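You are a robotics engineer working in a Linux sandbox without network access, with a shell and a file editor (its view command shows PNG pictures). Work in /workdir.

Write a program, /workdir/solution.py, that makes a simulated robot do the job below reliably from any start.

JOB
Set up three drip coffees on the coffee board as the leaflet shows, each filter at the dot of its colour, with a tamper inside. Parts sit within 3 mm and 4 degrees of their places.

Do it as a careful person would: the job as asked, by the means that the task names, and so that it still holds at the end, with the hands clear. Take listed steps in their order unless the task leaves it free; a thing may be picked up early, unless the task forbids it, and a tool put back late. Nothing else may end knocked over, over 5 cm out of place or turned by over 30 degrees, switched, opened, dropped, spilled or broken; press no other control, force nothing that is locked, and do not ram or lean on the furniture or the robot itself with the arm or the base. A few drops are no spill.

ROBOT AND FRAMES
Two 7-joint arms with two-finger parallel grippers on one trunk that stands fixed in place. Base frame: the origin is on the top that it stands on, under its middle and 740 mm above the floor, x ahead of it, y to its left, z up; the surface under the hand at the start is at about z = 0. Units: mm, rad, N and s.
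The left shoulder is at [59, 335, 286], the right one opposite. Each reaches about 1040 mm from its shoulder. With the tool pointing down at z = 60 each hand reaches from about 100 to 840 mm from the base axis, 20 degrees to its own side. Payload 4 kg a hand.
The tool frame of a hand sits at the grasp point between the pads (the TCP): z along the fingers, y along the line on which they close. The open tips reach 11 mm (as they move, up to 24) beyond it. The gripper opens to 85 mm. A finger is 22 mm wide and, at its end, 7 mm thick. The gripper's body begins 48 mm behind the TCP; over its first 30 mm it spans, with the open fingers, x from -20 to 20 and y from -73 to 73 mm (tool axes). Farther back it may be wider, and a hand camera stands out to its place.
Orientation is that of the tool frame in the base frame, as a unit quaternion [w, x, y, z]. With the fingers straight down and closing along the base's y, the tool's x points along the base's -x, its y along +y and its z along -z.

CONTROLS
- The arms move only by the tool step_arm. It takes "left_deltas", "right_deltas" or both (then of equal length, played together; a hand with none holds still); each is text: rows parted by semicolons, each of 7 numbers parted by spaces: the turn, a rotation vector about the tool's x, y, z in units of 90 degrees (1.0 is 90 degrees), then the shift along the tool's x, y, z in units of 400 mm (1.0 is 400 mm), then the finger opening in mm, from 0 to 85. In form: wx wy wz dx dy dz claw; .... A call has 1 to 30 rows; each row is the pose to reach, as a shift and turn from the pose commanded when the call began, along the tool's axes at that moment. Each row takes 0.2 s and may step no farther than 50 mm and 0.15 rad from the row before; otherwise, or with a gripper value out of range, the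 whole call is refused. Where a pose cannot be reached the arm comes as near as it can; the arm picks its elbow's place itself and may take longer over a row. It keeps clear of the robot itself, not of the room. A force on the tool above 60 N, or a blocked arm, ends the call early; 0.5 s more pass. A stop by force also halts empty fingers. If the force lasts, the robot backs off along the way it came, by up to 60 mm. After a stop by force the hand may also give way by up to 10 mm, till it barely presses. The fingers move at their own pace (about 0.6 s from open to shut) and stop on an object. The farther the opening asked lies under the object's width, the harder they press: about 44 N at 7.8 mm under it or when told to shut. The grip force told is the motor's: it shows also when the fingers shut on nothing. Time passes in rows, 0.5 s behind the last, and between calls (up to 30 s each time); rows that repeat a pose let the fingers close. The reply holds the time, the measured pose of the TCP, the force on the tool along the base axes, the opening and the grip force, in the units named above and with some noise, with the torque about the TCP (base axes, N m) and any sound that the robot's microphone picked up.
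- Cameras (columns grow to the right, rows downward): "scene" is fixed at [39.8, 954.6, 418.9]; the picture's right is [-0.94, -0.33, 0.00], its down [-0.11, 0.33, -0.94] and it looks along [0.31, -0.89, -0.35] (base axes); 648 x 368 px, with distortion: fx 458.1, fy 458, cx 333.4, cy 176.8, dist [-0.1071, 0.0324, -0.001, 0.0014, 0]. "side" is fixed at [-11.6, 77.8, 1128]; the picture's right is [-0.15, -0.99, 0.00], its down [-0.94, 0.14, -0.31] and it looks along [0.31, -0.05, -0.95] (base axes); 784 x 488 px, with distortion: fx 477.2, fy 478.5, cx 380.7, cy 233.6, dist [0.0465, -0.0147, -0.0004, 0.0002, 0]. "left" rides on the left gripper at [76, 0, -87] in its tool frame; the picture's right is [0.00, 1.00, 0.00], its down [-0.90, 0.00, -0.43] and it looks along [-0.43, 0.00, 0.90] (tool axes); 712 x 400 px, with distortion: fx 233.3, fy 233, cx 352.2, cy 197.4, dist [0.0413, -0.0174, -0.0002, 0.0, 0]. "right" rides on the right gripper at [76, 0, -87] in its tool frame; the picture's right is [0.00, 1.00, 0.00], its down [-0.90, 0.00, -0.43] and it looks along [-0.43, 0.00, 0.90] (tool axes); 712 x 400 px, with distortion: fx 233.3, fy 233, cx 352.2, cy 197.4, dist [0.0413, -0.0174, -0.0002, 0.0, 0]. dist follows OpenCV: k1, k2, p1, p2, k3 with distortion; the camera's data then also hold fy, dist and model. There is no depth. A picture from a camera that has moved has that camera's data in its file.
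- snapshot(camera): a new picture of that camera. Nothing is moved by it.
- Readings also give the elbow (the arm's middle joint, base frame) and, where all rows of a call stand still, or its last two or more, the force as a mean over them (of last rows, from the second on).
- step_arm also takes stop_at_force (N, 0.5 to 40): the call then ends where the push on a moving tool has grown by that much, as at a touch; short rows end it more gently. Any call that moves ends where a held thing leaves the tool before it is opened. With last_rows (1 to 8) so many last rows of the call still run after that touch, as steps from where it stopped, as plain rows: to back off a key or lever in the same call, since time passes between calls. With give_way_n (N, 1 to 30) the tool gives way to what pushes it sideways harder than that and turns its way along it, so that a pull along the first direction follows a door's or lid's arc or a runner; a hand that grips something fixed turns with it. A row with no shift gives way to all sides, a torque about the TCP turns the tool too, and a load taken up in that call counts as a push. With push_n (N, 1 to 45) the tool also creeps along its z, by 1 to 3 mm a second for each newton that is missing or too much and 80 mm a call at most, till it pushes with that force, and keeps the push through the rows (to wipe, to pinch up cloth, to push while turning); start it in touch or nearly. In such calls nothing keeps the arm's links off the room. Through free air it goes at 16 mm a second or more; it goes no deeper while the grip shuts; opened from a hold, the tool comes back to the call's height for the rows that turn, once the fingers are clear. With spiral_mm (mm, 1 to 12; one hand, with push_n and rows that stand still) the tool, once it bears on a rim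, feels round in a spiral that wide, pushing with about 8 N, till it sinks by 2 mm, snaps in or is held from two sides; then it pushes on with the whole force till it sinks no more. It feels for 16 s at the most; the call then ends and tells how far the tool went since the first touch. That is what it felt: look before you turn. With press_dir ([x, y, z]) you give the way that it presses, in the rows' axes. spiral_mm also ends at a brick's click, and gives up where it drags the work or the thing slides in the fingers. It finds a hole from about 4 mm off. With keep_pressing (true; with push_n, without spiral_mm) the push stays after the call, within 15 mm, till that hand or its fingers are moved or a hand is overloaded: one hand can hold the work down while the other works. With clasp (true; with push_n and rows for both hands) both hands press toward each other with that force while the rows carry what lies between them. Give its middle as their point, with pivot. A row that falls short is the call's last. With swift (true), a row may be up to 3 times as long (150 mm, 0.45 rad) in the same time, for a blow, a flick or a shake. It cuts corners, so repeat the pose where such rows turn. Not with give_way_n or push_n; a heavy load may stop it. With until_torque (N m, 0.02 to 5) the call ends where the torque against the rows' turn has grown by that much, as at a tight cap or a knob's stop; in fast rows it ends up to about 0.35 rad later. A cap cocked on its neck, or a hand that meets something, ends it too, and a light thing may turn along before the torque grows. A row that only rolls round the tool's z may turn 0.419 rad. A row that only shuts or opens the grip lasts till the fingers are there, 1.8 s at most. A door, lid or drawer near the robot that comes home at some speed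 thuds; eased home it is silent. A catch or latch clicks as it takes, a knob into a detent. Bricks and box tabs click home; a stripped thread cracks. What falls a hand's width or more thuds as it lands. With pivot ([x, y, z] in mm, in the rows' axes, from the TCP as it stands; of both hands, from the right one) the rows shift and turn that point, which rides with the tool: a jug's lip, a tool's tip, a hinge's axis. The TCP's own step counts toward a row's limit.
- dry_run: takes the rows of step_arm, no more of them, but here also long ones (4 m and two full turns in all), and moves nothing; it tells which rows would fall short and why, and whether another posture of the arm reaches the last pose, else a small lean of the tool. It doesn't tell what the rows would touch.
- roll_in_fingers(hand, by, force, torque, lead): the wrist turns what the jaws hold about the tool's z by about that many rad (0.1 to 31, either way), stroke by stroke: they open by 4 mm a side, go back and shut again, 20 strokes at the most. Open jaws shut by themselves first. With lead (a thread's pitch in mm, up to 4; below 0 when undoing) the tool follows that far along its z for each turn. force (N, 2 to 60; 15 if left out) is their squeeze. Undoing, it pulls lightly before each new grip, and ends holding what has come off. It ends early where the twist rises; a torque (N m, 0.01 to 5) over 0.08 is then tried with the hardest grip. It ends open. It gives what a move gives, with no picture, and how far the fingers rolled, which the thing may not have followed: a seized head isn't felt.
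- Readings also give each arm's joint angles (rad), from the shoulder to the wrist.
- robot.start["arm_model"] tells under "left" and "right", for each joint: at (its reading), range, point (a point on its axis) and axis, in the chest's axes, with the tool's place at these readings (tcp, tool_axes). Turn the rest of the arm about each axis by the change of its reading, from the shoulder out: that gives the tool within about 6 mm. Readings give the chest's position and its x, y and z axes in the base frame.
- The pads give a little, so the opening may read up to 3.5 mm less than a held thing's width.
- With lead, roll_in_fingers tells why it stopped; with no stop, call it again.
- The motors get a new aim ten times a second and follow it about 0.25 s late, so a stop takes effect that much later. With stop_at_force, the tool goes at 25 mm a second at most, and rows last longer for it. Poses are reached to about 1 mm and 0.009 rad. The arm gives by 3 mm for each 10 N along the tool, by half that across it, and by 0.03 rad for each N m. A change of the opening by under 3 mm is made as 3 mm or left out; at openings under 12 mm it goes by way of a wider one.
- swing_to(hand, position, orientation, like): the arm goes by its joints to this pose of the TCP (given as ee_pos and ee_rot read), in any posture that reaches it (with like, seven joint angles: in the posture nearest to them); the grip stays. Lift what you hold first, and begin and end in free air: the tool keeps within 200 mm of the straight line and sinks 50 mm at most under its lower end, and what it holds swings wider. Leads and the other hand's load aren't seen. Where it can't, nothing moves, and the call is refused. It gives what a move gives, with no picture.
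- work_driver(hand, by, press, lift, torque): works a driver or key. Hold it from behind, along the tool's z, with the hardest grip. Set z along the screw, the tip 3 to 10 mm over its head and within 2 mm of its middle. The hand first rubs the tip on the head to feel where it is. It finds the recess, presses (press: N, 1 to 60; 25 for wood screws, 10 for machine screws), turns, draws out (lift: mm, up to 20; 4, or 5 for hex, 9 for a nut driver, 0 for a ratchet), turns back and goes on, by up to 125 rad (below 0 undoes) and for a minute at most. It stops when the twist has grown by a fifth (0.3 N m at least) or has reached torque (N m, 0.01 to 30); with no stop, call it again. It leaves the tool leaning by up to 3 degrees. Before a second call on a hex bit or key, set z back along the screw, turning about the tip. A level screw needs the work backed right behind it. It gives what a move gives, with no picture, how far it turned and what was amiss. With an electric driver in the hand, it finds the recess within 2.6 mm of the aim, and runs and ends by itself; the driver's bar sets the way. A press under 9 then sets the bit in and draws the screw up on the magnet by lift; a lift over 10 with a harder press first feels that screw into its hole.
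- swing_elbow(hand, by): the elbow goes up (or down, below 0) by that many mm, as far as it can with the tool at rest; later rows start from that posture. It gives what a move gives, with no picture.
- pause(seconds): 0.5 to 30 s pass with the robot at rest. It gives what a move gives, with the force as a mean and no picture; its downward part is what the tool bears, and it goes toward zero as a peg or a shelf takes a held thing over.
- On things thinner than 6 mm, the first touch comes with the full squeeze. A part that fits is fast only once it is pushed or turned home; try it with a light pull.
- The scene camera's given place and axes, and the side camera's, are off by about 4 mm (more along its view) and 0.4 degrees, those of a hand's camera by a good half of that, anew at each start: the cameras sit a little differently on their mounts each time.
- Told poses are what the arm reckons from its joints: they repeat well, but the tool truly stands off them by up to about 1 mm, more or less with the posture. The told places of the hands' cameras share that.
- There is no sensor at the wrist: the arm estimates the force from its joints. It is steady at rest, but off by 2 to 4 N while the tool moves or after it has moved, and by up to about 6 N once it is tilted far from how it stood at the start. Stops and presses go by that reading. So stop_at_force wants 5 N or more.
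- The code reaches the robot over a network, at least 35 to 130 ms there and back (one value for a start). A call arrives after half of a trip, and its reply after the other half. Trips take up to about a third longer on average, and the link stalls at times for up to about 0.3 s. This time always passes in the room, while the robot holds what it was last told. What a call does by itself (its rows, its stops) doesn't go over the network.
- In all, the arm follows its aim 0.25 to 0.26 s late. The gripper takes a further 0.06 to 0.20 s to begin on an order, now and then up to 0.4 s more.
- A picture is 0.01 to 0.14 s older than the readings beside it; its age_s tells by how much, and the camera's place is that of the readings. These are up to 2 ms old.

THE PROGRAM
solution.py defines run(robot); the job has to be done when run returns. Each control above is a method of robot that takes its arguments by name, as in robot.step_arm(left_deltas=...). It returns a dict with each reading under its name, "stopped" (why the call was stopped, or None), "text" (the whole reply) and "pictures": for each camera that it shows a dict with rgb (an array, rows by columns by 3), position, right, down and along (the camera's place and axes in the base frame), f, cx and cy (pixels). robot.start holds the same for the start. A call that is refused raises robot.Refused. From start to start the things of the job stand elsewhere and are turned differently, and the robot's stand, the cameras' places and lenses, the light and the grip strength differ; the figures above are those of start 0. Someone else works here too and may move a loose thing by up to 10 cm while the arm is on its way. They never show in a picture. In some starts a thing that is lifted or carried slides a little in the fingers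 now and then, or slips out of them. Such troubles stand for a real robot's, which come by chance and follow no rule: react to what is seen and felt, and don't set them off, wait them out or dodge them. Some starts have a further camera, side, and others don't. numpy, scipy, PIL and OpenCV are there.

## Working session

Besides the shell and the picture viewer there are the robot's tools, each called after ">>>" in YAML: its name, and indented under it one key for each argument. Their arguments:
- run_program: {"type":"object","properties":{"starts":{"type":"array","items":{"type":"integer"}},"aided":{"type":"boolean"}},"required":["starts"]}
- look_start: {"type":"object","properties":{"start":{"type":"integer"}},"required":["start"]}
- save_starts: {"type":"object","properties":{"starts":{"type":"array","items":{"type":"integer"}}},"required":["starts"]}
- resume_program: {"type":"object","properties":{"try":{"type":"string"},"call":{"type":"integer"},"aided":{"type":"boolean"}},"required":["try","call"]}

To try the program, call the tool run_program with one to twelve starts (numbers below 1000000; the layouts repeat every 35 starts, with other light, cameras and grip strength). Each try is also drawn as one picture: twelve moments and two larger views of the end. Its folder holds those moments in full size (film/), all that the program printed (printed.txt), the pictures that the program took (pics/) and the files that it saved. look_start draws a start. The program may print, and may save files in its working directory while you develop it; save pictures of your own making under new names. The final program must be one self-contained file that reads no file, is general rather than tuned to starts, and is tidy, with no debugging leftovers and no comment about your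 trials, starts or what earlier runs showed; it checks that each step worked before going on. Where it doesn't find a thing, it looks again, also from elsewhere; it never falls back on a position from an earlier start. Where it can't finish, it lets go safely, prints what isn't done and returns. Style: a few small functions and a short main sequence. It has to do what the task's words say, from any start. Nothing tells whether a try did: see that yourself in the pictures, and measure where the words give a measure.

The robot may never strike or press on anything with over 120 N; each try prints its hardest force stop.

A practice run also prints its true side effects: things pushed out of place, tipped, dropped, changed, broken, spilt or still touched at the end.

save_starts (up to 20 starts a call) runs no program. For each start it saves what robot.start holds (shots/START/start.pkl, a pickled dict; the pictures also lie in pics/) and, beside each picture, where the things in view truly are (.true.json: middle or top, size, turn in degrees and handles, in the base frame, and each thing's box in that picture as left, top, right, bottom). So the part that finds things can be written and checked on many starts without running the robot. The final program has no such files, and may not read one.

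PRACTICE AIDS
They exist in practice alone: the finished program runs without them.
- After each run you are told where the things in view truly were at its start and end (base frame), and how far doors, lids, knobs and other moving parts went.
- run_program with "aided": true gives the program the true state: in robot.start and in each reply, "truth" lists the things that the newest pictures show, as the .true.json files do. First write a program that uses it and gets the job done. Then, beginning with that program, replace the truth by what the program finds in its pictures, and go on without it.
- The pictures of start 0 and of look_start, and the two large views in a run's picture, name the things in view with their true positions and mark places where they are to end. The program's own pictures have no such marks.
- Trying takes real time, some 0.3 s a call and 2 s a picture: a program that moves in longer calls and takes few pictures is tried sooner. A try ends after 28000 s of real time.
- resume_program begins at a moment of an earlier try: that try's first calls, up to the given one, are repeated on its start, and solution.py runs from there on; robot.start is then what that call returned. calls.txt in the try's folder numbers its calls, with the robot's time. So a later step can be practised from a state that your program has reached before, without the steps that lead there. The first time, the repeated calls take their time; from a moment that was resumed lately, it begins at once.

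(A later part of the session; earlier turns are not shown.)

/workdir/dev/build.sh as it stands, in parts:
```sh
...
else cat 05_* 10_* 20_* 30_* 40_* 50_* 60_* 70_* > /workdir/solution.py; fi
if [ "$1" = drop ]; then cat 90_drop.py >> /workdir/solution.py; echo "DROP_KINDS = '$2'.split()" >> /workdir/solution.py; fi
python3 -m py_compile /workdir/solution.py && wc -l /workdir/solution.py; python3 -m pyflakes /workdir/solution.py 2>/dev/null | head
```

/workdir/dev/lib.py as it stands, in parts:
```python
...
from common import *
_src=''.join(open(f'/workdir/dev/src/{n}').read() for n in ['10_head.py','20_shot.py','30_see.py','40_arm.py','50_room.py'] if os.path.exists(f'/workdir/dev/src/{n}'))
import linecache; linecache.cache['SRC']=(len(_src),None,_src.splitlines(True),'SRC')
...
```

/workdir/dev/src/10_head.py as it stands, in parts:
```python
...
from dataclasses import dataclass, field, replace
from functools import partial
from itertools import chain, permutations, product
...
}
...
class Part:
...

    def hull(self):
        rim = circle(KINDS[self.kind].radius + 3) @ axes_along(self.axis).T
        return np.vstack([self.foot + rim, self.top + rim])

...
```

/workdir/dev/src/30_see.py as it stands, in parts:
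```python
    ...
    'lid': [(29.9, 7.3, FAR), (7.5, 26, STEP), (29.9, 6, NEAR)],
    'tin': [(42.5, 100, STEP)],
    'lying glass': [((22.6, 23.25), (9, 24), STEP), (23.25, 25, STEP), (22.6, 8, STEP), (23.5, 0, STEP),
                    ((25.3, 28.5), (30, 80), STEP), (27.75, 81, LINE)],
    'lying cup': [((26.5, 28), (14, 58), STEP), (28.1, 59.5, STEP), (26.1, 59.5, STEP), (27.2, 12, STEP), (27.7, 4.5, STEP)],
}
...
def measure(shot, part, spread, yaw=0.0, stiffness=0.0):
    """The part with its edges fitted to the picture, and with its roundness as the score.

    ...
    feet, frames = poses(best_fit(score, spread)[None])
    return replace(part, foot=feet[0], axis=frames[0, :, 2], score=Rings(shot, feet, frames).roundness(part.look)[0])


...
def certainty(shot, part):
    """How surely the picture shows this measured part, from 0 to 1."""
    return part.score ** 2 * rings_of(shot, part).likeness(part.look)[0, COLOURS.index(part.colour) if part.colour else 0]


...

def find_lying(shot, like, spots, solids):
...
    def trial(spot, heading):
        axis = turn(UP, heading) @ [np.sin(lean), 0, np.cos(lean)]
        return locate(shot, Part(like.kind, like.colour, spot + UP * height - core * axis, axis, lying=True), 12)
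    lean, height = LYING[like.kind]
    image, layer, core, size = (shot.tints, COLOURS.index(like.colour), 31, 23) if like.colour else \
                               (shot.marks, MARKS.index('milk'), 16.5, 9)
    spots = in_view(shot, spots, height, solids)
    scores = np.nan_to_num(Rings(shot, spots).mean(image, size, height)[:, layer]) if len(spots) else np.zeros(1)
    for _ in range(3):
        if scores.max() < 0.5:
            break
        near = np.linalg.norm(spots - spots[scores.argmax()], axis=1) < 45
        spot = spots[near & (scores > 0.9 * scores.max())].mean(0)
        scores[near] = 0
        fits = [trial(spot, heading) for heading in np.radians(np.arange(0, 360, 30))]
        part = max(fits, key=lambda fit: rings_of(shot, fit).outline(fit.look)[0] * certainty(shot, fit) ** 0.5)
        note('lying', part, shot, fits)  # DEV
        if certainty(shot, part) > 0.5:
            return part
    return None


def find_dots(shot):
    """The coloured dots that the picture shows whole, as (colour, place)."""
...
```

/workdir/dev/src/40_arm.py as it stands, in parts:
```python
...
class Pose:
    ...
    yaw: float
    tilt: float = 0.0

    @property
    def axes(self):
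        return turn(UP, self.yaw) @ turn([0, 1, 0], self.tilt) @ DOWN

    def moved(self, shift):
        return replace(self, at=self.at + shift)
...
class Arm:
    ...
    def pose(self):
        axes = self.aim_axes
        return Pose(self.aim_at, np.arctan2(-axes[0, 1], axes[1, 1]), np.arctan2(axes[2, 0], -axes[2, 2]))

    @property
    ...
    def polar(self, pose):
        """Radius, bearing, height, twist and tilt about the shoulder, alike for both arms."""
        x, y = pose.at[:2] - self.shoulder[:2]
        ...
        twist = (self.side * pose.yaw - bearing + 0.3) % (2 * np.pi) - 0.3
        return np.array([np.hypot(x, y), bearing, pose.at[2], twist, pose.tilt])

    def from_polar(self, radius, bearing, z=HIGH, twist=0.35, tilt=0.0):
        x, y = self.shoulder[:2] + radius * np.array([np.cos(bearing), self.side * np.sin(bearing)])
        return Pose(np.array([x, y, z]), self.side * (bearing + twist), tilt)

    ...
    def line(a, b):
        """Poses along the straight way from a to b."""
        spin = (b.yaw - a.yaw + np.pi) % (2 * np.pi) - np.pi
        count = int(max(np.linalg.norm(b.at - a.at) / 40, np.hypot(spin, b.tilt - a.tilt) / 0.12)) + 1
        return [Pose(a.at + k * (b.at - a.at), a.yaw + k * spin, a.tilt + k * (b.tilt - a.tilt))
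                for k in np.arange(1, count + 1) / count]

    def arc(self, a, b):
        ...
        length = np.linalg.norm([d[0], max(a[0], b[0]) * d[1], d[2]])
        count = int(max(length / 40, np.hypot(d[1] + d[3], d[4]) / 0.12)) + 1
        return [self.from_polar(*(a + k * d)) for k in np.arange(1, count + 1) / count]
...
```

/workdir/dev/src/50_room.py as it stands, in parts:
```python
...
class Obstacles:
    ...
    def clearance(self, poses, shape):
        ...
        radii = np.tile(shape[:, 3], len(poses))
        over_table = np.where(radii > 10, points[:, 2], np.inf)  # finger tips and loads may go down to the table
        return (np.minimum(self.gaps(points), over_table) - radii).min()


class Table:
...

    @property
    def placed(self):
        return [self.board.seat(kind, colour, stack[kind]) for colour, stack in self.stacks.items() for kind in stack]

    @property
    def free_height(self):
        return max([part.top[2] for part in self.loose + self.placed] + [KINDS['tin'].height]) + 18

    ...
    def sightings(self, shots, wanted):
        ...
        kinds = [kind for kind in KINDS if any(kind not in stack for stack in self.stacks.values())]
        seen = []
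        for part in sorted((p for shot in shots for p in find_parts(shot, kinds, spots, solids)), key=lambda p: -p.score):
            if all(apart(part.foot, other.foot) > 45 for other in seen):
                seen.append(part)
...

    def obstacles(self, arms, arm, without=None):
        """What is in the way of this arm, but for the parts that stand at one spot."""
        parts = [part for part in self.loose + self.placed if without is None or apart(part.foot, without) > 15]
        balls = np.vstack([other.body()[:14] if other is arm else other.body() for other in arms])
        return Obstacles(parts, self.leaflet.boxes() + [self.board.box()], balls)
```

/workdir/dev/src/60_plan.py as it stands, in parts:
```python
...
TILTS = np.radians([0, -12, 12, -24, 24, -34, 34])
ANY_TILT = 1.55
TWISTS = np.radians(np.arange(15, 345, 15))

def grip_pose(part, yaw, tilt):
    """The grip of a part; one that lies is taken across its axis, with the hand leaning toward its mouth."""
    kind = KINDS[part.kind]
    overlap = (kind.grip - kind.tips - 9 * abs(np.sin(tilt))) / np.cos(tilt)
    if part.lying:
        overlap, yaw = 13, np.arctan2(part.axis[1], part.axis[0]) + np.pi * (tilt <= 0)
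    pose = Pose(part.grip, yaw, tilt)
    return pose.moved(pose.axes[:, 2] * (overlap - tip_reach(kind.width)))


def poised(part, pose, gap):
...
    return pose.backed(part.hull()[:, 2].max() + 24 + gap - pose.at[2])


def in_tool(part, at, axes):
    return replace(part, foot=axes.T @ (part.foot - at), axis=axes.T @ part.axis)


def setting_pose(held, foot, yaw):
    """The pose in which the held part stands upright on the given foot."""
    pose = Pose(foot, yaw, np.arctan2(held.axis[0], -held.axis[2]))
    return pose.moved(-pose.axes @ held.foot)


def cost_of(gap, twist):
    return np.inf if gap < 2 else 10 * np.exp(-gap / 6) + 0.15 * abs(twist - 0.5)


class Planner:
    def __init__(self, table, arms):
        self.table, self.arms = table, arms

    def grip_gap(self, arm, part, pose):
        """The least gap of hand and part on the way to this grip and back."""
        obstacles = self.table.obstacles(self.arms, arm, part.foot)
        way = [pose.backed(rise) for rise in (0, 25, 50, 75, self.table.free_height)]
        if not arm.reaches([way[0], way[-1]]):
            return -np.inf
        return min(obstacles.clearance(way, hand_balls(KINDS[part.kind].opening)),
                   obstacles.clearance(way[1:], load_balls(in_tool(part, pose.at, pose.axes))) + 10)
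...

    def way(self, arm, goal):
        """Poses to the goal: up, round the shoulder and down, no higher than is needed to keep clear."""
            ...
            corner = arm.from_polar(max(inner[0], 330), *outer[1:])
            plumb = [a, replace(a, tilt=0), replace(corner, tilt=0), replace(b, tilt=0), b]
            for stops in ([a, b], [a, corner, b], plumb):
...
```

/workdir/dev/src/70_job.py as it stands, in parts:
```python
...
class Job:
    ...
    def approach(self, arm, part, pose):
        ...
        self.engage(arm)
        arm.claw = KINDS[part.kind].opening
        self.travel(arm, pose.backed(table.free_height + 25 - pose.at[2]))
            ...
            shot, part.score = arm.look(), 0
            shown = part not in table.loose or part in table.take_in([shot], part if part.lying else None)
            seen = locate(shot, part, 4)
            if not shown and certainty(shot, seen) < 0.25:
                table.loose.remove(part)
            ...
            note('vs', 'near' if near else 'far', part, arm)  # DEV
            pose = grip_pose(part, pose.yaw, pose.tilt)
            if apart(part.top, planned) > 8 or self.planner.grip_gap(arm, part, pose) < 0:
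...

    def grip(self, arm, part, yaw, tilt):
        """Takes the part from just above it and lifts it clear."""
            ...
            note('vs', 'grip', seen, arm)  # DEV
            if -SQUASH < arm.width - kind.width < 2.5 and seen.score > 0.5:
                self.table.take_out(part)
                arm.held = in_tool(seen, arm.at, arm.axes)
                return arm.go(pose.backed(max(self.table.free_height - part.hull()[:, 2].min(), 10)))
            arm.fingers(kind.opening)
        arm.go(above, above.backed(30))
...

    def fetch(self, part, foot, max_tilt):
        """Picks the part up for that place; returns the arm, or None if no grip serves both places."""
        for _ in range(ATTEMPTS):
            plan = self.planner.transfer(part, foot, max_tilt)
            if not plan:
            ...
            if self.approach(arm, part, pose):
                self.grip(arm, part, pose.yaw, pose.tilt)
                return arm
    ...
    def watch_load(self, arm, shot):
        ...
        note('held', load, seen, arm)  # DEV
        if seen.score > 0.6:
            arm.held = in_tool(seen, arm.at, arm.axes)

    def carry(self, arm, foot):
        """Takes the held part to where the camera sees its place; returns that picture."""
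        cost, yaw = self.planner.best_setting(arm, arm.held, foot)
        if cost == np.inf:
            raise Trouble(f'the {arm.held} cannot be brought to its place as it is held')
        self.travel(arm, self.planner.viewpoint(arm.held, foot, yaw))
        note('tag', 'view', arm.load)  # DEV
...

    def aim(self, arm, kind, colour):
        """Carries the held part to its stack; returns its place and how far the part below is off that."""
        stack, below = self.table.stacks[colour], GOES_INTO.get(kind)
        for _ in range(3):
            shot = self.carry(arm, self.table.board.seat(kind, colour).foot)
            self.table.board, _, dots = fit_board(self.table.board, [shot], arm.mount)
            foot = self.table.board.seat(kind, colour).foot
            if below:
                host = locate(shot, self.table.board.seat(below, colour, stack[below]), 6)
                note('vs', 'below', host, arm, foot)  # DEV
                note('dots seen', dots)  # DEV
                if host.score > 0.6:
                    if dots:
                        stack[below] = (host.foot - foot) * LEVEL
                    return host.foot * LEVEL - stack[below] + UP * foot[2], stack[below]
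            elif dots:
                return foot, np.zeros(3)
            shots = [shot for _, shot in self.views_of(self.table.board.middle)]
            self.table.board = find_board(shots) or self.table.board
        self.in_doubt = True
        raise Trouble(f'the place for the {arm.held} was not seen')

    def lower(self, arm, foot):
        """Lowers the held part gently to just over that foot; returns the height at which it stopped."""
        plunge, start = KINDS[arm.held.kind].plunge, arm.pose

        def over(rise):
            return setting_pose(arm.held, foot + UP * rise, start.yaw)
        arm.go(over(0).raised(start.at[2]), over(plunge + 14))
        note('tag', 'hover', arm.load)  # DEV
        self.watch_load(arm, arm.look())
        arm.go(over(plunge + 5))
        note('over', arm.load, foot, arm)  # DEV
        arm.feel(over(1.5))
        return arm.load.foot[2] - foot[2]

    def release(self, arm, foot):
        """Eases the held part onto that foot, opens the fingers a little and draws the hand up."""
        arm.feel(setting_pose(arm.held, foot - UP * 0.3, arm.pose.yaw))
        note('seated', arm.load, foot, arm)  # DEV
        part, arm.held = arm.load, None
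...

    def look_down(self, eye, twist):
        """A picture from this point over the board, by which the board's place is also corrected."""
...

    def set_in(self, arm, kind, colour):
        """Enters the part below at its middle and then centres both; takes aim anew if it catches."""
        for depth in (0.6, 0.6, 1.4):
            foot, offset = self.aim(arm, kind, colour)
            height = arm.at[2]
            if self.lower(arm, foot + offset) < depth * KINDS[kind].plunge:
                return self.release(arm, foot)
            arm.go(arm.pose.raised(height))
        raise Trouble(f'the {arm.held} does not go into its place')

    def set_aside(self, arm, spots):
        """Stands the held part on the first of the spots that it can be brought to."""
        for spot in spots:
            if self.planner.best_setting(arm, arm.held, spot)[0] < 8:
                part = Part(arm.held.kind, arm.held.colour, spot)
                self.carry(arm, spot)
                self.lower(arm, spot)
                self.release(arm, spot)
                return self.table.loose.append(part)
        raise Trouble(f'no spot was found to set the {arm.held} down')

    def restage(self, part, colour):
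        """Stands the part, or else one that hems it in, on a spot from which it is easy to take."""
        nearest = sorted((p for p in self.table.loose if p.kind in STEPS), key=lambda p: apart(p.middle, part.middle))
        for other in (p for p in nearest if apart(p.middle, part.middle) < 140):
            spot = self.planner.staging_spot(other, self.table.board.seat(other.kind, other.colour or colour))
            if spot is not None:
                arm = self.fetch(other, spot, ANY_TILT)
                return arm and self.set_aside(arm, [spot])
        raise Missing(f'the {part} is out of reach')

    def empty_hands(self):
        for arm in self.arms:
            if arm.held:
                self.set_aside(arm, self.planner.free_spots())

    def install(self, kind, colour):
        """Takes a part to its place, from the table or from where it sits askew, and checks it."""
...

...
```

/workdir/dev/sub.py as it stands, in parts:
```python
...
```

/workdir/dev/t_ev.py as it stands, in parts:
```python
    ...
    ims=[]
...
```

```bash
cd /workdir/dev; python3 - <<'E'
from sub import *
sub('10_head.py',[
("""    @property
    def top(self):
""","""    @property
    def heading(self):
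        return np.arctan2(self.axis[1], self.axis[0])

    @property
    def top(self):
"""),
("""    def hull(self):
""","""    def stood(self, spot):
        return Part(self.kind, self.colour, spot)

    def laid(self, spot, heading):
        \"\"\"This part on its side, with its middle over the spot and its mouth toward the heading.\"\"\"
        lean, height = LYING[self.kind]
        axis = turn(UP, heading) @ [np.sin(lean), 0, np.cos(lean)]
        return Part(self.kind, self.colour, spot + UP * height - axis * LEVEL * KINDS[self.kind].height / 2, axis, lying=True)

    def hull(self):
"""),
])
sub('30_see.py',[
("(27.2, 12, STEP), (27.7, 4.5, STEP)]","(27.2, 12, NEAR), (27.7, 4.5, NEAR)]"),
("""    return replace(part, foot=feet[0], axis=frames[0, :, 2], score=Rings(shot, feet, frames).roundness(part.look)[0])
""","""    score = max(Rings(shot, feet, frames).roundness(part.look, edge)[0] for edge in (0, 1))
    return replace(part, foot=feet[0], axis=frames[0, :, 2], score=score)
"""),
("The part with its edges fitted to the picture, and with its roundness as the score.","The part with its edges fitted to the picture; its score is the roundness of the clearer main edge."),
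("    'tin': [(42.5, 100, STEP)],\n","    'tin': [(42.5, 100, STEP), (42.5, 0, NEAR)],\n"),
("""    return part.score ** 2 * rings_of(shot, part).likeness(part.look)[0, COLOURS.index(part.colour) if part.colour else 0]
""","""    rings, colour = rings_of(shot, part), COLOURS.index(part.colour) if part.colour else 0
    return rings.roundness(part.look)[0] ** 2 * rings.likeness(part.look)[0, colour]


def best_of(shot, trials, reach):
    \"\"\"Of several guesses at how a part rests, the one that fits the picture best, measured.\"\"\"
    fits = [locate(shot, trial, reach) for trial in trials]
    return max(fits, key=lambda fit: rings_of(shot, fit).outline(fit.look)[0] * certainty(shot, fit) ** 0.5)
"""),
])
between('30_see.py',"def find_lying(","def find_dots(",'''def find_lying(shot, like, spots, solids):
    """A part like this one that lies on its side clear of the solids; None if the picture shows none."""
    height = LYING[like.kind][1]
    if like.colour:  # the body of a cup is looked for, or the milk near the foot of a glass
        image, layer, size, to_middle = shot.tints, COLOURS.index(like.colour), 23, 0
    else:
        image, layer, size, to_middle = shot.marks, MARKS.index('milk'), 9, 24.5
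    spots = in_view(shot, spots, height, solids)
    scores = np.nan_to_num(Rings(shot, spots).mean(image, size, height)[:, layer]) if len(spots) else np.zeros(1)
    for _ in range(3):
        if scores.max() < 0.5:
            break
        near = np.linalg.norm(spots - spots[scores.argmax()], axis=1) < 45
        spot = spots[near & (scores > 0.9 * scores.max())].mean(0)
        scores[near] = 0
        part = best_of(shot, [like.laid(spot + way, np.arctan2(*way[1::-1])) for way in circle(to_middle + 0.1, 0, 12)], 12)
        note('lying', part, shot, None)  # DEV
        if certainty(shot, part) > 0.5:
            return part
    return None


''')
sub('50_room.py',[
("""        seen = []
        for part in sorted((p for shot in shots for p in find_parts(shot, kinds, spots, solids)), key=lambda p: -p.score):
""","""        lying, seen = [part.hull() for part in self.loose if part.lying], []
        upright = [part for shot in shots for part in find_parts(shot, kinds, spots, solids + lying)]
        for part in sorted(upright, key=lambda part: -part.score):
"""),
("""    def obstacles(self, arms, arm, without=None):
        \"\"\"What is in the way of this arm, but for the parts that stand at one spot.\"\"\"
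        parts = [part for part in self.loose + self.placed if without is None or apart(part.foot, without) > 15]
""","""    def obstacles(self, arms, arm, *without):
        \"\"\"What is in the way of this arm, but for what stands at the places of the given parts.\"\"\"
        parts = [part for part in self.loose + self.placed if all(apart(part.foot, other.foot) > 15 for other in without)]
"""),
])
between('60_plan.py',"def grip_pose(","    def way(",'''def grip_pose(part, yaw, tilt):
    """The grip of a part; for one that lies, the yaw is set square to it."""
    kind = KINDS[part.kind]
    overlap = (kind.grip - kind.tips - 9 * abs(np.sin(tilt))) / np.cos(tilt)
    if part.lying:
        overlap, yaw = 13, yaw + (part.heading - yaw + np.pi / 2) % np.pi - np.pi / 2
    pose = Pose(part.grip, yaw, tilt)
    return pose.moved(pose.axes[:, 2] * (overlap - tip_reach(kind.width)))


def poised(part, pose, gap):
    """The grip pose, drawn back until the finger tips are that far over the part."""
    return pose.backed(part.hull()[:, 2].max() + 24 + gap - pose.at[2])


def in_tool(part, at, axes):
    return replace(part, foot=axes.T @ (part.foot - at), axis=axes.T @ part.axis)


def setting_pose(held, place, yaw):
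    """The pose that brings the held part to the place; the yaw is free only if that is upright."""
    if place.lying:
        yaw = place.heading + np.pi * (held.axis[0] > 0)
    ahead, _, up = place.axis @ turn(UP, yaw)
    pose = Pose(place.foot, yaw, np.arctan2(held.axis[0], -held.axis[2]) + np.arctan2(ahead, up))
    return pose.moved(-pose.axes @ held.foot)


def cheapest(arm, poses, gap):
    """The cost and the pose of the best of the poses: one with room round it and an easy wrist."""
    costs = [10 * np.exp(-room / 6) + 0.15 * abs(arm.polar(pose)[3] - 0.5) if (room := gap(pose)) > 2 else np.inf
             for pose in poses]
    return min(costs), poses[np.argmin(costs)]


class Planner:
    """Places are given as parts: the part as it is to be."""

    def __init__(self, table, arms):
        self.table, self.arms = table, arms

    def grip_gap(self, arm, part, pose):
        """The least gap of hand and part on the way to this grip and back."""
        way = [pose.backed(rise) for rise in (0, 25, 50, 75, self.table.free_height)]
        if not arm.reaches([way[0], way[-1]]):
            return -np.inf
        obstacles = self.table.obstacles(self.arms, arm, part)
        return min(obstacles.clearance(way, hand_balls(KINDS[part.kind].opening)),
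                   obstacles.clearance(way[1:], load_balls(in_tool(part, pose.at, pose.axes))) + 10)

    def grips(self, part):
        """For each arm and each way to hold the part the best grip, as (cost, arm, pose), the cheapest first."""
        grips = []
        for tilt, arm, flip in product(TILTS, self.arms, range(1 + part.lying)):
            yaws = [part.heading + np.pi * flip] if part.lying else arm.yaw_at(part.foot, TWISTS)
            cost, pose = cheapest(arm, [grip_pose(part, yaw, tilt) for yaw in yaws], partial(self.grip_gap, arm, part))
            grips.append((cost + 3 * abs(tilt) * (not part.lying) + apart(arm.shoulder, part.foot) / 500, arm, pose))
        return sorted((grip for grip in grips if grip[0] < np.inf), key=lambda grip: grip[0])

    def viewpoint(self, held, place, pose):
        """Where the hand, on its way to this setting pose, looks at the place."""
        pose = pose.moved(UP * (self.table.free_height - place.hull()[:, 2].min()))
        return pose if held.lying else pose.watching(place.foot + UP * KINDS[held.kind].plunge)

    def best_setting(self, arm, held, place, *without):
        """The cost and the pose of the best way to set the held part down at the place."""
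        def gap(pose):
            view = self.viewpoint(held, place, pose)
            way = [pose, pose.raised(view.at[2]), view]
            if not arm.reaches(way):
                return -np.inf
            return min(obstacles.clearance(way, hand), obstacles.clearance([view], load) + 5)
        obstacles = self.table.obstacles(self.arms, arm, place, *without)
        hand, load = hand_balls(min(KINDS[held.kind].width + 12, 85)), load_balls(held)
        yaws = [0] if place.lying else arm.yaw_at(place.foot, TWISTS)
        return cheapest(arm, [setting_pose(held, place, yaw) for yaw in yaws], gap)

    def transfer(self, part, place, max_tilt, grips=None):
        """The arm and the grip that best take the part to the place; None if there is none."""
        best, least = None, np.inf
        for cost, arm, pose in self.grips(part) if grips is None else grips:
            held = in_tool(part, pose.at, pose.axes)
            tilt = setting_pose(held, place, 0).tilt
            cost += 3 * abs(tilt) * part.lying
            if cost < least and abs(tilt) <= max_tilt and tilt > -0.65:  # beyond that the camera is under the hand
                cost += self.best_setting(arm, held, place, part)[0]
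                if cost < least:
                    best, least = (arm, pose), cost
        note('plan', part, best, least)  # DEV
        return best

    def free_places(self, part):
        """Places for the part on the bare table, the roomiest first; for one that lies, at last also lying ones."""
        spots = table_grid(30)
        reach = cdist(spots[:, :2], [arm.shoulder[:2] for arm in self.arms]).min(1)
        spots = spots[(reach > 290) & (reach < 560) & (spots[:, 0] > 120) & (abs(spots[:, 1]) < 520)]
        gaps = self.table.obstacles(self.arms, None).gaps(spots + UP * 10)
        order = np.argsort(abs(spots[:, 1]) / 20 - np.minimum(gaps, 90))
        spots = spots[order][gaps[order] > 55][:80]
        yield from map(part.stood, spots)
        for twist, spot in product((0.5, 1.5, 5.3), spots) if part.lying else ():
            arm = min(self.arms, key=lambda arm: apart(arm.shoulder, spot))
            yield part.laid(spot, arm.yaw_at(spot, twist) + np.pi)

    def staging_place(self, part, seat):
        """A free place to which the part can be taken and from which it can go on; None if there is none."""
        def goes_on(place):
            if place.lying:
                return self.transfer(place, place.stood(place.middle * LEVEL), ANY_TILT)
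            return self.transfer(place, seat, KINDS[part.kind].max_tilt)
        grips = self.grips(part)
        return next((place for place in self.free_places(part)
                     if self.transfer(part, place, ANY_TILT, grips) and goes_on(place)), None)

''')
sub('70_job.py',[
("""            shown = part not in table.loose or part in table.take_in([shot], part if part.lying else None)
            seen = locate(shot, part, 4)
""","""            shown = part not in table.loose or part in table.take_in([shot])
            ends = [part, replace(part, foot=part.foot + (part.top - part.foot) * LEVEL, axis=part.axis * [-1, -1, 1])]
            seen = best_of(shot, ends, 8) if part.lying else locate(shot, part, 4)
"""),
("seen.score > 0.5:\n                self.table.take_out","seen.score > 0.25:\n                self.table.take_out"),
("""    def fetch(self, part, foot, max_tilt):""","""    def fetch(self, part, place, max_tilt):"""),
("plan = self.planner.transfer(part, foot, max_tilt)","plan = self.planner.transfer(part, place, max_tilt)"),
("""        if seen.score > 0.6:
            arm.held = in_tool""","""        if seen.score > 0.35:
            arm.held = in_tool"""),
("""    def carry(self, arm, foot):""","""    def carry(self, arm, place):"""),
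("cost, yaw = self.planner.best_setting(arm, arm.held, foot)","cost, pose = self.planner.best_setting(arm, arm.held, place)"),
("self.planner.viewpoint(arm.held, foot, yaw))","self.planner.viewpoint(arm.held, place, pose))"),
])
between('70_job.py',"    def aim(self","    def look_down(",'''    def aim(self, arm, kind, colour):
        """Carries the held part to its stack; returns its place and how far the part below is off that."""
        table, stack, below = self.table, self.table.stacks[colour], GOES_INTO.get(kind)
        for _ in range(3):
            shot = self.carry(arm, table.board.seat(kind, colour))
            table.board, _, dots = fit_board(table.board, [shot], arm.mount)
            if below:
                host = locate(shot, table.board.seat(below, colour, stack[below]), 6)
                offset = host.foot - table.board.seat(below, colour).foot
                note('vs', 'below', host, arm, table.board.seat(kind, colour).foot)  # DEV
                note('dots seen', dots)  # DEV
                if rings_of(shot, host).roundness(below)[0] > 0.5:
                    stack[below] = offset if dots else stack[below]
                    return table.board.seat(kind, colour, offset - stack[below]), stack[below]
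            elif dots:
                return table.board.seat(kind, colour), np.zeros(3)
            shots = [shot for _, shot in self.views_of(table.board.middle)]
            table.board = find_board(shots) or table.board
        self.in_doubt = True
        raise Trouble(f'the place for the {arm.held} was not seen')

    def lower(self, arm, place, offset=0):
        """Lowers the held part gently to just over the place; returns the height at which it stopped."""
        plunge, start = KINDS[arm.held.kind].plunge, arm.pose

        def over(rise):
            return setting_pose(arm.held, place, start.yaw).moved(offset + UP * rise)
        arm.go(over(0).raised(start.at[2]), over(plunge + 14))
        note('tag', 'hover', arm.load)  # DEV
        self.watch_load(arm, arm.look())
        arm.go(over(plunge + 5))
        note('over', arm.load, place.foot + offset, arm)  # DEV
        arm.feel(over(1.5))
        return arm.load.foot[2] - place.foot[2]

    def release(self, arm, place):
        """Eases the held part into the place, opens the fingers a little and draws the hand up."""
        arm.feel(setting_pose(arm.held, place, arm.pose.yaw).moved(-UP * 0.3))
        note('seated', arm.load, place.foot, arm)  # DEV
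        arm.held = None
        arm.fingers(KINDS[place.kind].width + (7 if place.kind in KNOBBED else 12))
        arm.go(arm.pose.raised(max(place.top[2] + 50, self.table.free_height + 25)))

''')
between('70_job.py',"    def set_in(self","    def next_step(",'''    def set_in(self, arm, kind, colour):
        """Enters the part below at its middle and then centres both; takes aim anew if it catches."""
        for depth in (0.6, 0.6, 1.4):
            seat, offset = self.aim(arm, kind, colour)
            height = arm.at[2]
            if self.lower(arm, seat, offset) < depth * KINDS[kind].plunge:
                return self.release(arm, seat)
            arm.go(arm.pose.raised(height))
        raise Trouble(f'the {arm.held} does not go into its place')

    def set_aside(self, arm, places):
        """Sets the held part down at the first of the places that it can be brought to."""
        for place in places:
            if self.planner.best_setting(arm, arm.held, place)[0] < np.inf:
                self.carry(arm, place)
                self.lower(arm, place)
                self.release(arm, place)
                return self.table.loose.append(place)
        raise Trouble(f'no spot was found to set the {arm.held} down')

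    def restage(self, part, colour):
        """Moves the part, or else one that hems it in, to where it is easy to take."""
        nearest = sorted((p for p in self.table.loose if p.kind in STEPS), key=lambda p: apart(p.middle, part.middle))
        for other in (p for p in nearest if apart(p.middle, part.middle) < 140):
            place = self.planner.staging_place(other, self.table.board.seat(other.kind, other.colour or colour))
            if place:
                arm = self.fetch(other, place, ANY_TILT)
                return arm and self.set_aside(arm, [place])
        raise Missing(f'the {part} is out of reach')

    def empty_hands(self):
        for arm in self.arms:
            if arm.held:
                self.set_aside(arm, self.planner.free_places(arm.held))

    def install(self, kind, colour):
        """Takes a part to its place, from the table or from where it sits askew, and checks it."""
        stack, seat = self.table.stacks[colour], self.table.board.seat(kind, colour)
        part = self.table.board.seat(kind, colour, stack[kind]) if kind in stack else self.find(seat)
        arm = self.fetch(part, seat, KINDS[kind].max_tilt)
        if arm:
            self.set_in(arm, kind, colour)
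            self.in_doubt = not self.inspect(kind, colour)
        elif kind not in stack:
            self.restage(part, colour)

''')
sub('90_drop.py',[("job.fetch(part, seat.foot, 0.65)","job.fetch(part, seat, 0.65)"),("job.planner.viewpoint(arm.held, seat.foot, job.planner.best_setting(arm, arm.held, seat.foot)[1])","job.planner.viewpoint(arm.held, seat, job.planner.best_setting(arm, arm.held, seat)[1])")])
E
ls ../shots | tr '\n' ' '; python3 - <<'E'
from common import *
for t in truth(3):
    if not any(k in t['name'] for k in ('glass','plate','cup','tamper','lid')): print(t)
E
```

```text
0 1 10 11 12 13 14 15 16 17 18 19 2 20 21 22 23 24 3 4 5 6 7 8 9 {'name': 'leaflet', 'centre': [654.0, 19.0, 133.0], 'size': [420.0, 193.0, 265.0], 'yaw': -88.0, 'tilt': 0, 'foot_top_z': [0.0, 265.0], 'box': [99, 203, 438, 434]}
```

```bash
cd /workdir/dev; export OMP_NUM_THREADS=1 OPENBLAS_NUM_THREADS=1; sed -i "s/'50_room.py'\]/'50_room.py','60_plan.py']/" lib.py; cat > t_cover.py <<'E'
from lib import *
import re,types,time,sys,collections
from multiprocessing import Pool
def world(run):
    txt=open(f'/workdir/runs/{run}/printed.txt').read().split('\n'); k=[i for i,x in enumerate(txt) if x.startswith('board')][0]
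    n=[float(x) for x in re.findall(r'-?\d+\.?\d*',txt[k])]
    T=Table(); T.board=Board(np.array(n[:3]),np.radians(n[3]),COLOURS); T.leaflet=Leaflet(np.array(n[4:7]),np.radians(n[7]))
    for c,kind,x,y in re.findall(r'(red |blue |gold |)(\w+) \[(-?\d+) (-?\d+)\]',txt[k+1]): T.loose.append(Part(kind,c.strip() or None,np.array([float(x),float(y),0])))
    robot=types.SimpleNamespace(start=load(int(run.split('start')[1])%35)); arms=[Arm(robot,'left'),Arm(robot,'right')]
    for a in arms:
        p=a.from_polar(350,1.25); a.at=a.aim_at=p.at; a.axes=a.aim_axes=p.axes; a.elbow=a.from_polar(120,1.25,680).at
    return T,Planner(T,arms)
def work(a):
    run,seed=a; rng=np.random.default_rng(seed); T,P=world(run); kind=('glass','cup')[seed%2]; t0=time.time()
    done=STEPS.index(kind)*3+rng.integers(3)
    for (kk,c) in list(product(STEPS,COLOURS))[:done]:
        seat=T.board.seat(kk,c); T.loose.remove(min((p for p in T.loose if p.is_like(seat)),key=lambda p:apart(p.foot,seat.foot))); T.stacks[c][kk]=np.zeros(3)
    seat=T.board.seat(kind,COLOURS[done%3]); part=min((p for p in T.loose if p.is_like(seat)),key=lambda p:apart(p.foot,seat.foot)); T.loose.remove(part)
    O=T.obstacles(P.arms,None)
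    for _ in range(300):
        a=rng.uniform(0,2*np.pi); q=part.laid(part.foot+rng.uniform(40,110)*np.array([np.cos(a),np.sin(a),0]),a+rng.normal()*0.6)
        if O.gaps(np.linspace(q.foot+20*q.axis,q.top-20*q.axis,3)*LEVEL+UP*20).min()>26 and 60<q.middle[0]<720 and abs(q.middle[1])<680: break
    T.loose.append(q); steps=[]
    for _ in range(5):
        near=sorted((p for p in T.loose if p.kind in STEPS),key=lambda p:apart(p.middle,q.middle))
        for o in (p for p in near if apart(p.middle,q.middle)<140):
            pl=P.staging_place(o,T.board.seat(o.kind,o.colour or 'blue'))
            if pl: break
        if not pl: steps.append('FAIL'); break
        T.loose.remove(o); T.loose.append(pl)
        steps.append('neighbour' if o is not q else 'relay' if pl.lying else 'up')
        if o is q: q=pl
        if not q.lying: break
    else: steps.append('LOOP')
    return run,kind,tuple(steps),q.middle.round(),round(np.degrees(q.heading)),round(time.time()-t0)
if __name__=='__main__':
    runs=[os.path.basename(d) for d in sorted(glob.glob('/workdir/runs/01[18]_*'))]
    R=Pool(2).map(work,[(r,i*10+s) for i,r in enumerate(runs) for s in range(int(sys.argv[1]))],1)
    print(collections.Counter((k,s) for _,k,s,*_ in R), 'time',np.percentile([r[-1] for r in R],[50,90,100]))
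    for r in R:
        if r[2][-1]!='up': print(r)
E
time python3 t_cover.py 4
```

```text
Counter({('glass', ('up',)): 25, ('cup', ('relay', 'up')): 19, ('cup', ('up',)): 14, ('glass', ('relay', 'up')): 8, ('glass', ('FAIL',)): 5, ('cup', ('neighbour', 'up')): 3, ('cup', ('FAIL',)): 3, ('glass', ('neighbour', 'FAIL')): 2, ('cup', ('neighbour', 'FAIL')): 1}) time [0. 2. 3.]
('011_start15', 'glass', ('neighbour', 'FAIL'), array([445., -33.,  26.]), -125, 1)
('011_start16', 'glass', ('FAIL',), array([448., 128.,  26.]), -95, 0)
('011_start8', 'glass', ('FAIL',), array([141.,  26.,  26.]), -86, 0)
('018_start12', 'cup', ('FAIL',), array([ 504., -162.,   29.]), 93, 0)
('018_start16', 'cup', ('neighbour', 'FAIL'), array([ 93., -11.,  29.]), 70, 1)
('018_start16', 'glass', ('FAIL',), array([526., 224.,  26.]), 99, 0)
('018_start18', 'glass', ('FAIL',), array([642., 366.,  26.]), 39, 0)
('018_start22', 'glass', ('neighbour', 'FAIL'), array([247., 374.,  26.]), 81, 1)
('018_start22', 'cup', ('FAIL',), array([100.,  35.,  29.]), 121, 0)
('018_start23', 'glass', ('FAIL',), array([490., 195.,  26.]), 80, 0)
('018_start7', 'cup', ('FAIL',), array([110., -24.,  29.]), 94, 0)
real	0m31.267s
user	1m0.754s
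sys	0m0.157s
```

```bash
cd /workdir/dev; export OMP_NUM_THREADS=1 OPENBLAS_NUM_THREADS=1; python3 - <<'E'
s=open('t_cover.py').read()
s=s.replace("    return run,kind,tuple(steps),q.middle.round(),round(np.degrees(q.heading)),round(time.time()-t0)","""    im=None; best=None
    if steps[-1]!='up':
        G=[(P.grip_gap(arm,q,grip_pose(q,q.heading+np.pi*f,t)),arm.hand,f,round(t,2)) for t,arm,f in product(TILTS,P.arms,(0,1))]; best=max(G); best=(round(best[0],1),)+best[1:]
        im=np.full((260,260,3),255,np.uint8); px=lambda X:np.int32(130-(np.asarray(X)[...,[1,0]]-q.middle[[1,0]])*0.6)
        B=lambda b:cv2.convexHull(px(b[0]+(np.array(list(product((-1,1),repeat=3)))*b[2])@b[1].T))
        for b in T.leaflet.boxes()+[T.board.box()]+MAST_BOXES: cv2.polylines(im,[B(b)],True,(120,80,0),1)
        for p in T.loose+T.placed: cv2.polylines(im,[cv2.convexHull(px(p.hull()))],True,(255,0,0) if p is q else (0,0,0),1); cv2.putText(im,p.kind[0],tuple(px(p.top)),0,.4,(0,0,255))
        for a in P.arms: cv2.circle(im,tuple(px(a.shoulder)),31,(0,150,0),1)
        cv2.putText(im,str(best[0]),(2,12),0,.45,(255,0,255)); im[0]=im[:,0]=0
    return run,kind,tuple(steps),q.middle.round(),round(np.degrees(q.heading)),best,im,round(time.time()-t0)""")
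s=s.replace("        if r[2][-1]!='up': print(r)","        if r[2][-1]!='up': print(*r[:6])\n    save('c',grid([r[6] for r in R if r[6] is not None][:18],6))")
open('t_cover.py','w').write(s)
E
python3 t_cover.py 4
```

```text
Counter({('glass', ('up',)): 25, ('cup', ('relay', 'up')): 19, ('cup', ('up',)): 14, ('glass', ('relay', 'up')): 8, ('glass', ('FAIL',)): 5, ('cup', ('neighbour', 'up')): 3, ('cup', ('FAIL',)): 3, ('glass', ('neighbour', 'FAIL')): 2, ('cup', ('neighbour', 'FAIL')): 1}) time [0. 2. 3.]
011_start15 glass ('neighbour', 'FAIL') [445. -33.  26.] -125 (np.float64(-1.2), 'right', 1, np.float64(0.42))
011_start16 glass ('FAIL',) [448. 128.  26.] -95 (np.float64(-2.1), 'right', 1, np.float64(0.0))
011_start8 glass ('FAIL',) [141.  26.  26.] -86 (np.float64(-6.3), 'left', 1, np.float64(-0.59))
018_start12 cup ('FAIL',) [ 504. -162.   29.] 93 (np.float64(-6.6), 'right', 0, np.float64(0.0))
018_start16 cup ('neighbour', 'FAIL') [ 93. -11.  29.] 70 (np.float64(-13.4), 'right', 1, np.float64(-0.59))
018_start16 glass ('FAIL',) [526. 224.  26.] 99 (np.float64(-7.2), 'left', 1, np.float64(-0.21))
018_start18 glass ('FAIL',) [642. 366.  26.] 39 (np.float64(-7.7), 'left', 0, np.float64(0.21))
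018_start22 glass ('neighbour', 'FAIL') [247. 374.  26.] 81 (np.float64(1.7), 'left', 1, np.float64(-0.59))
018_start22 cup ('FAIL',) [100.  35.  29.] 121 (np.float64(-18.3), 'right', 1, np.float64(-0.42))
018_start23 glass ('FAIL',) [490. 195.  26.] 80 (np.float64(-3.3), 'right', 1, np.float64(0.21))
018_start7 cup ('FAIL',) [110. -24.  29.] 94 (np.float64(-5.7), 'left', 0, np.float64(-0.42))
```

View /workdir/view/c.png

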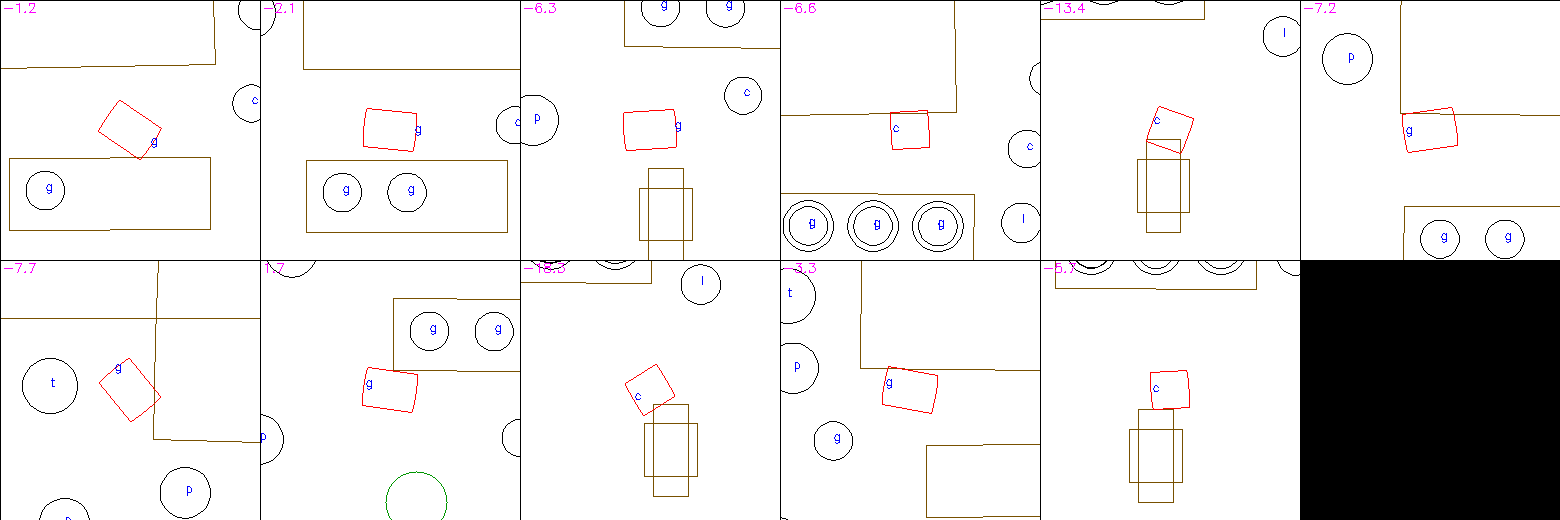

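```bash
cd /workdir/dev; export OMP_NUM_THREADS=1 OPENBLAS_NUM_THREADS=1; python3 - <<'E'
from sub import *
sub('10_head.py',[
("""    @property
    def heading(self):
""","""    @property
    def opening(self):
        return 68 if self.lying else KINDS[self.kind].opening

    @property
    def heading(self):
""")])
sub('40_arm.py',[
("""leant by tilt about the line of closing, turned by yaw.\"\"\"""","""leant by tilt about the line of closing and by roll across it, turned by yaw.\"\"\""""),
("""    tilt: float = 0.0

    @property
    def axes(self):
        return turn(UP, self.yaw) @ turn([0, 1, 0], self.tilt) @ DOWN
""","""    tilt: float = 0.0
    roll: float = 0.0

    @cached_property
    def axes(self):
        return Rotation.from_euler('ZXY', [self.yaw, self.roll, self.tilt]).as_matrix() @ DOWN
"""),
("""        axes = self.aim_axes
        return Pose(self.aim_at, np.arctan2(-axes[0, 1], axes[1, 1]), np.arctan2(axes[2, 0], -axes[2, 2]))
""","""        yaw, roll, tilt = Rotation.from_matrix(self.aim_axes @ DOWN).as_euler('ZXY')
        return Pose(self.aim_at, yaw, tilt, roll if abs(roll) > 0.05 else 0.0)
"""),
("Radius, bearing, height, twist and tilt about","Radius, bearing, height, twist, tilt and roll about"),
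("pose.at[2], twist, pose.tilt])","pose.at[2], twist, pose.tilt, pose.roll])"),
("twist=0.35, tilt=0.0):","twist=0.35, tilt=0.0, roll=0.0):"),
("self.side * (bearing + twist), tilt)","self.side * (bearing + twist), tilt, roll)"),
("""        spin = (b.yaw - a.yaw + np.pi) % (2 * np.pi) - np.pi
        count = int(max(np.linalg.norm(b.at - a.at) / 40, np.hypot(spin, b.tilt - a.tilt) / 0.12)) + 1
        return [Pose(a.at + k * (b.at - a.at), a.yaw + k * spin, a.tilt + k * (b.tilt - a.tilt))
                for k in np.arange(1, count + 1) / count]
""","""        spin = np.array([(b.yaw - a.yaw + np.pi) % (2 * np.pi) - np.pi, b.tilt - a.tilt, b.roll - a.roll])
        count = int(max(np.linalg.norm(b.at - a.at) / 40, np.linalg.norm(spin) / 0.12)) + 1
        return [Pose(a.at + k * (b.at - a.at), *k * spin + [a.yaw, a.tilt, a.roll]) for k in np.arange(1, count + 1) / count]
"""),
("np.hypot(d[1] + d[3], d[4]) / 0.12)","np.linalg.norm([d[1] + d[3], *d[4:]]) / 0.12)"),
])
sub('10_head.py',[("from functools import partial","from functools import cached_property, partial")])
sub('50_room.py',[
("""        over_table = np.where(radii > 10, points[:, 2], np.inf)  # finger tips and loads may go down to the table
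        return (np.minimum(self.gaps(points), over_table) - radii).min()
""","""        over_table = (points[:, 2] - radii).min()  # its height is well known, so a small gap will do
        return min((self.gaps(points) - radii).min(), over_table * 8)
""")])
sub('60_plan.py',[
("def grip_pose(part, yaw, tilt):","def grip_pose(part, yaw, tilt, roll):"),
("overlap, yaw = 13, yaw","overlap, yaw = 13 - 16 * abs(roll), yaw"),
("pose = Pose(part.grip, yaw, tilt)","pose = Pose(part.grip, yaw, tilt, roll)"),
("hand_balls(KINDS[part.kind].opening)),","hand_balls(part.opening)),"),
("""            yaws = [part.heading + np.pi * flip] if part.lying else arm.yaw_at(part.foot, TWISTS)
            cost, pose = cheapest(arm, [grip_pose(part, yaw, tilt) for yaw in yaws], partial(self.grip_gap, arm, part))
""","""            ways = product([part.heading + np.pi * flip], ROLLS) if part.lying else product(arm.yaw_at(part.foot, TWISTS), [0])
            poses = [grip_pose(part, yaw, tilt, roll) for yaw, roll in ways]
            cost, pose = cheapest(arm, poses, partial(self.grip_gap, arm, part))
"""),
("""    costs = [10 * np.exp(-room / 6) + 0.15 * abs(arm.polar(pose)[3] - 0.5) if (room := gap(pose)) > 2 else np.inf
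             for pose in poses]
""","""    costs = [10 * np.exp(-room / 6) + 0.15 * abs(arm.polar(pose)[3] - 0.5) + 4 * abs(pose.roll)
             if (room := gap(pose)) > 2 else np.inf for pose in poses]
"""),
("ANY_TILT = ","ROLLS = np.radians([0, -12, 12, -24, 24])\nANY_TILT = "),
("[a, replace(a, tilt=0), replace(corner, tilt=0), replace(b, tilt=0), b]","[a, *(Pose(pose.at, pose.yaw) for pose in (a, corner, b)), b]"),
])
sub('70_job.py',[
("arm.claw = KINDS[part.kind].opening","arm.claw = part.opening"),
("pose = grip_pose(part, pose.yaw, pose.tilt)","pose = grip_pose(part, pose.yaw, pose.tilt, pose.roll)"),
("def grip(self, arm, part, yaw, tilt):","def grip(self, arm, part, planned):"),
("grip_pose(part, yaw, tilt)\n","grip_pose(part, planned.yaw, planned.tilt, planned.roll)\n"),
("arm.fingers(kind.opening)","arm.fingers(part.opening)"),
("self.grip(arm, part, pose.yaw, pose.tilt)","self.grip(arm, part, pose)"),
])
s=open('t_cover.py').read()
s=s.replace("grip_pose(q,q.heading+np.pi*f,t)),arm.hand,f,round(t,2)) for t,arm,f in product(TILTS,P.arms,(0,1))]","grip_pose(q,q.heading+np.pi*f,t,r)),arm.hand,f,round(t,2)) for t,arm,f,r in product(TILTS,P.arms,(0,1),ROLLS)]")
s=s.replace("    T.loose.append(q); steps=[]","""    if rng.random()<0.5:
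        d=np.cross(UP,q.axis)*rng.choice([-2,2])
        for _ in range(40):
            n=replace(q,foot=q.foot+d)
            if O.gaps(np.linspace(n.foot+20*n.axis,n.top-20*n.axis,3)*LEVEL+UP*24).min()<26 or n.middle[0]<60: break
            q=n
    T.loose.append(q); steps=[]""")
open('t_cover.py','w').write(s)
E
python3 t_cover.py 8
```

```text
Counter({('glass', ('up',)): 67, ('cup', ('up',)): 53, ('cup', ('relay', 'up')): 21, ('glass', ('relay', 'up')): 7, ('glass', ('FAIL',)): 4, ('glass', ('neighbour', 'up')): 2, ('cup', ('neighbour', 'up')): 2, ('cup', ('FAIL',)): 2, ('cup', ('neighbour', 'FAIL')): 1, ('cup', ('neighbour', 'relay', 'up')): 1}) time [1. 2. 3.]
011_start0 glass ('FAIL',) [ 99. 261.  26.] -155 (np.float64(-18.0), 'right', 1, np.float64(-0.21))
018_start11 glass ('FAIL',) [544. 356.  26.] -111 (np.float64(1.8), 'right', 0, np.float64(0.42))
018_start12 cup ('FAIL',) [ 516. -161.   29.] 93 (np.float64(1.6), 'left', 1, np.float64(0.0))
018_start16 cup ('neighbour', 'FAIL') [ 93. -11.  29.] 70 (np.float64(-11.2), 'right', 1, np.float64(-0.59))
018_start21 glass ('FAIL',) [641. 320.  26.] 16 (np.float64(-9.8), 'left', 1, np.float64(0.0))
018_start21 glass ('FAIL',) [559. 321.  26.] -23 (np.float64(-3.0), 'left', 1, np.float64(0.42))
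018_start7 cup ('FAIL',) [ 72. -27.  29.] 94 (np.float64(-13.9), 'right', 1, np.float64(0.21))
```

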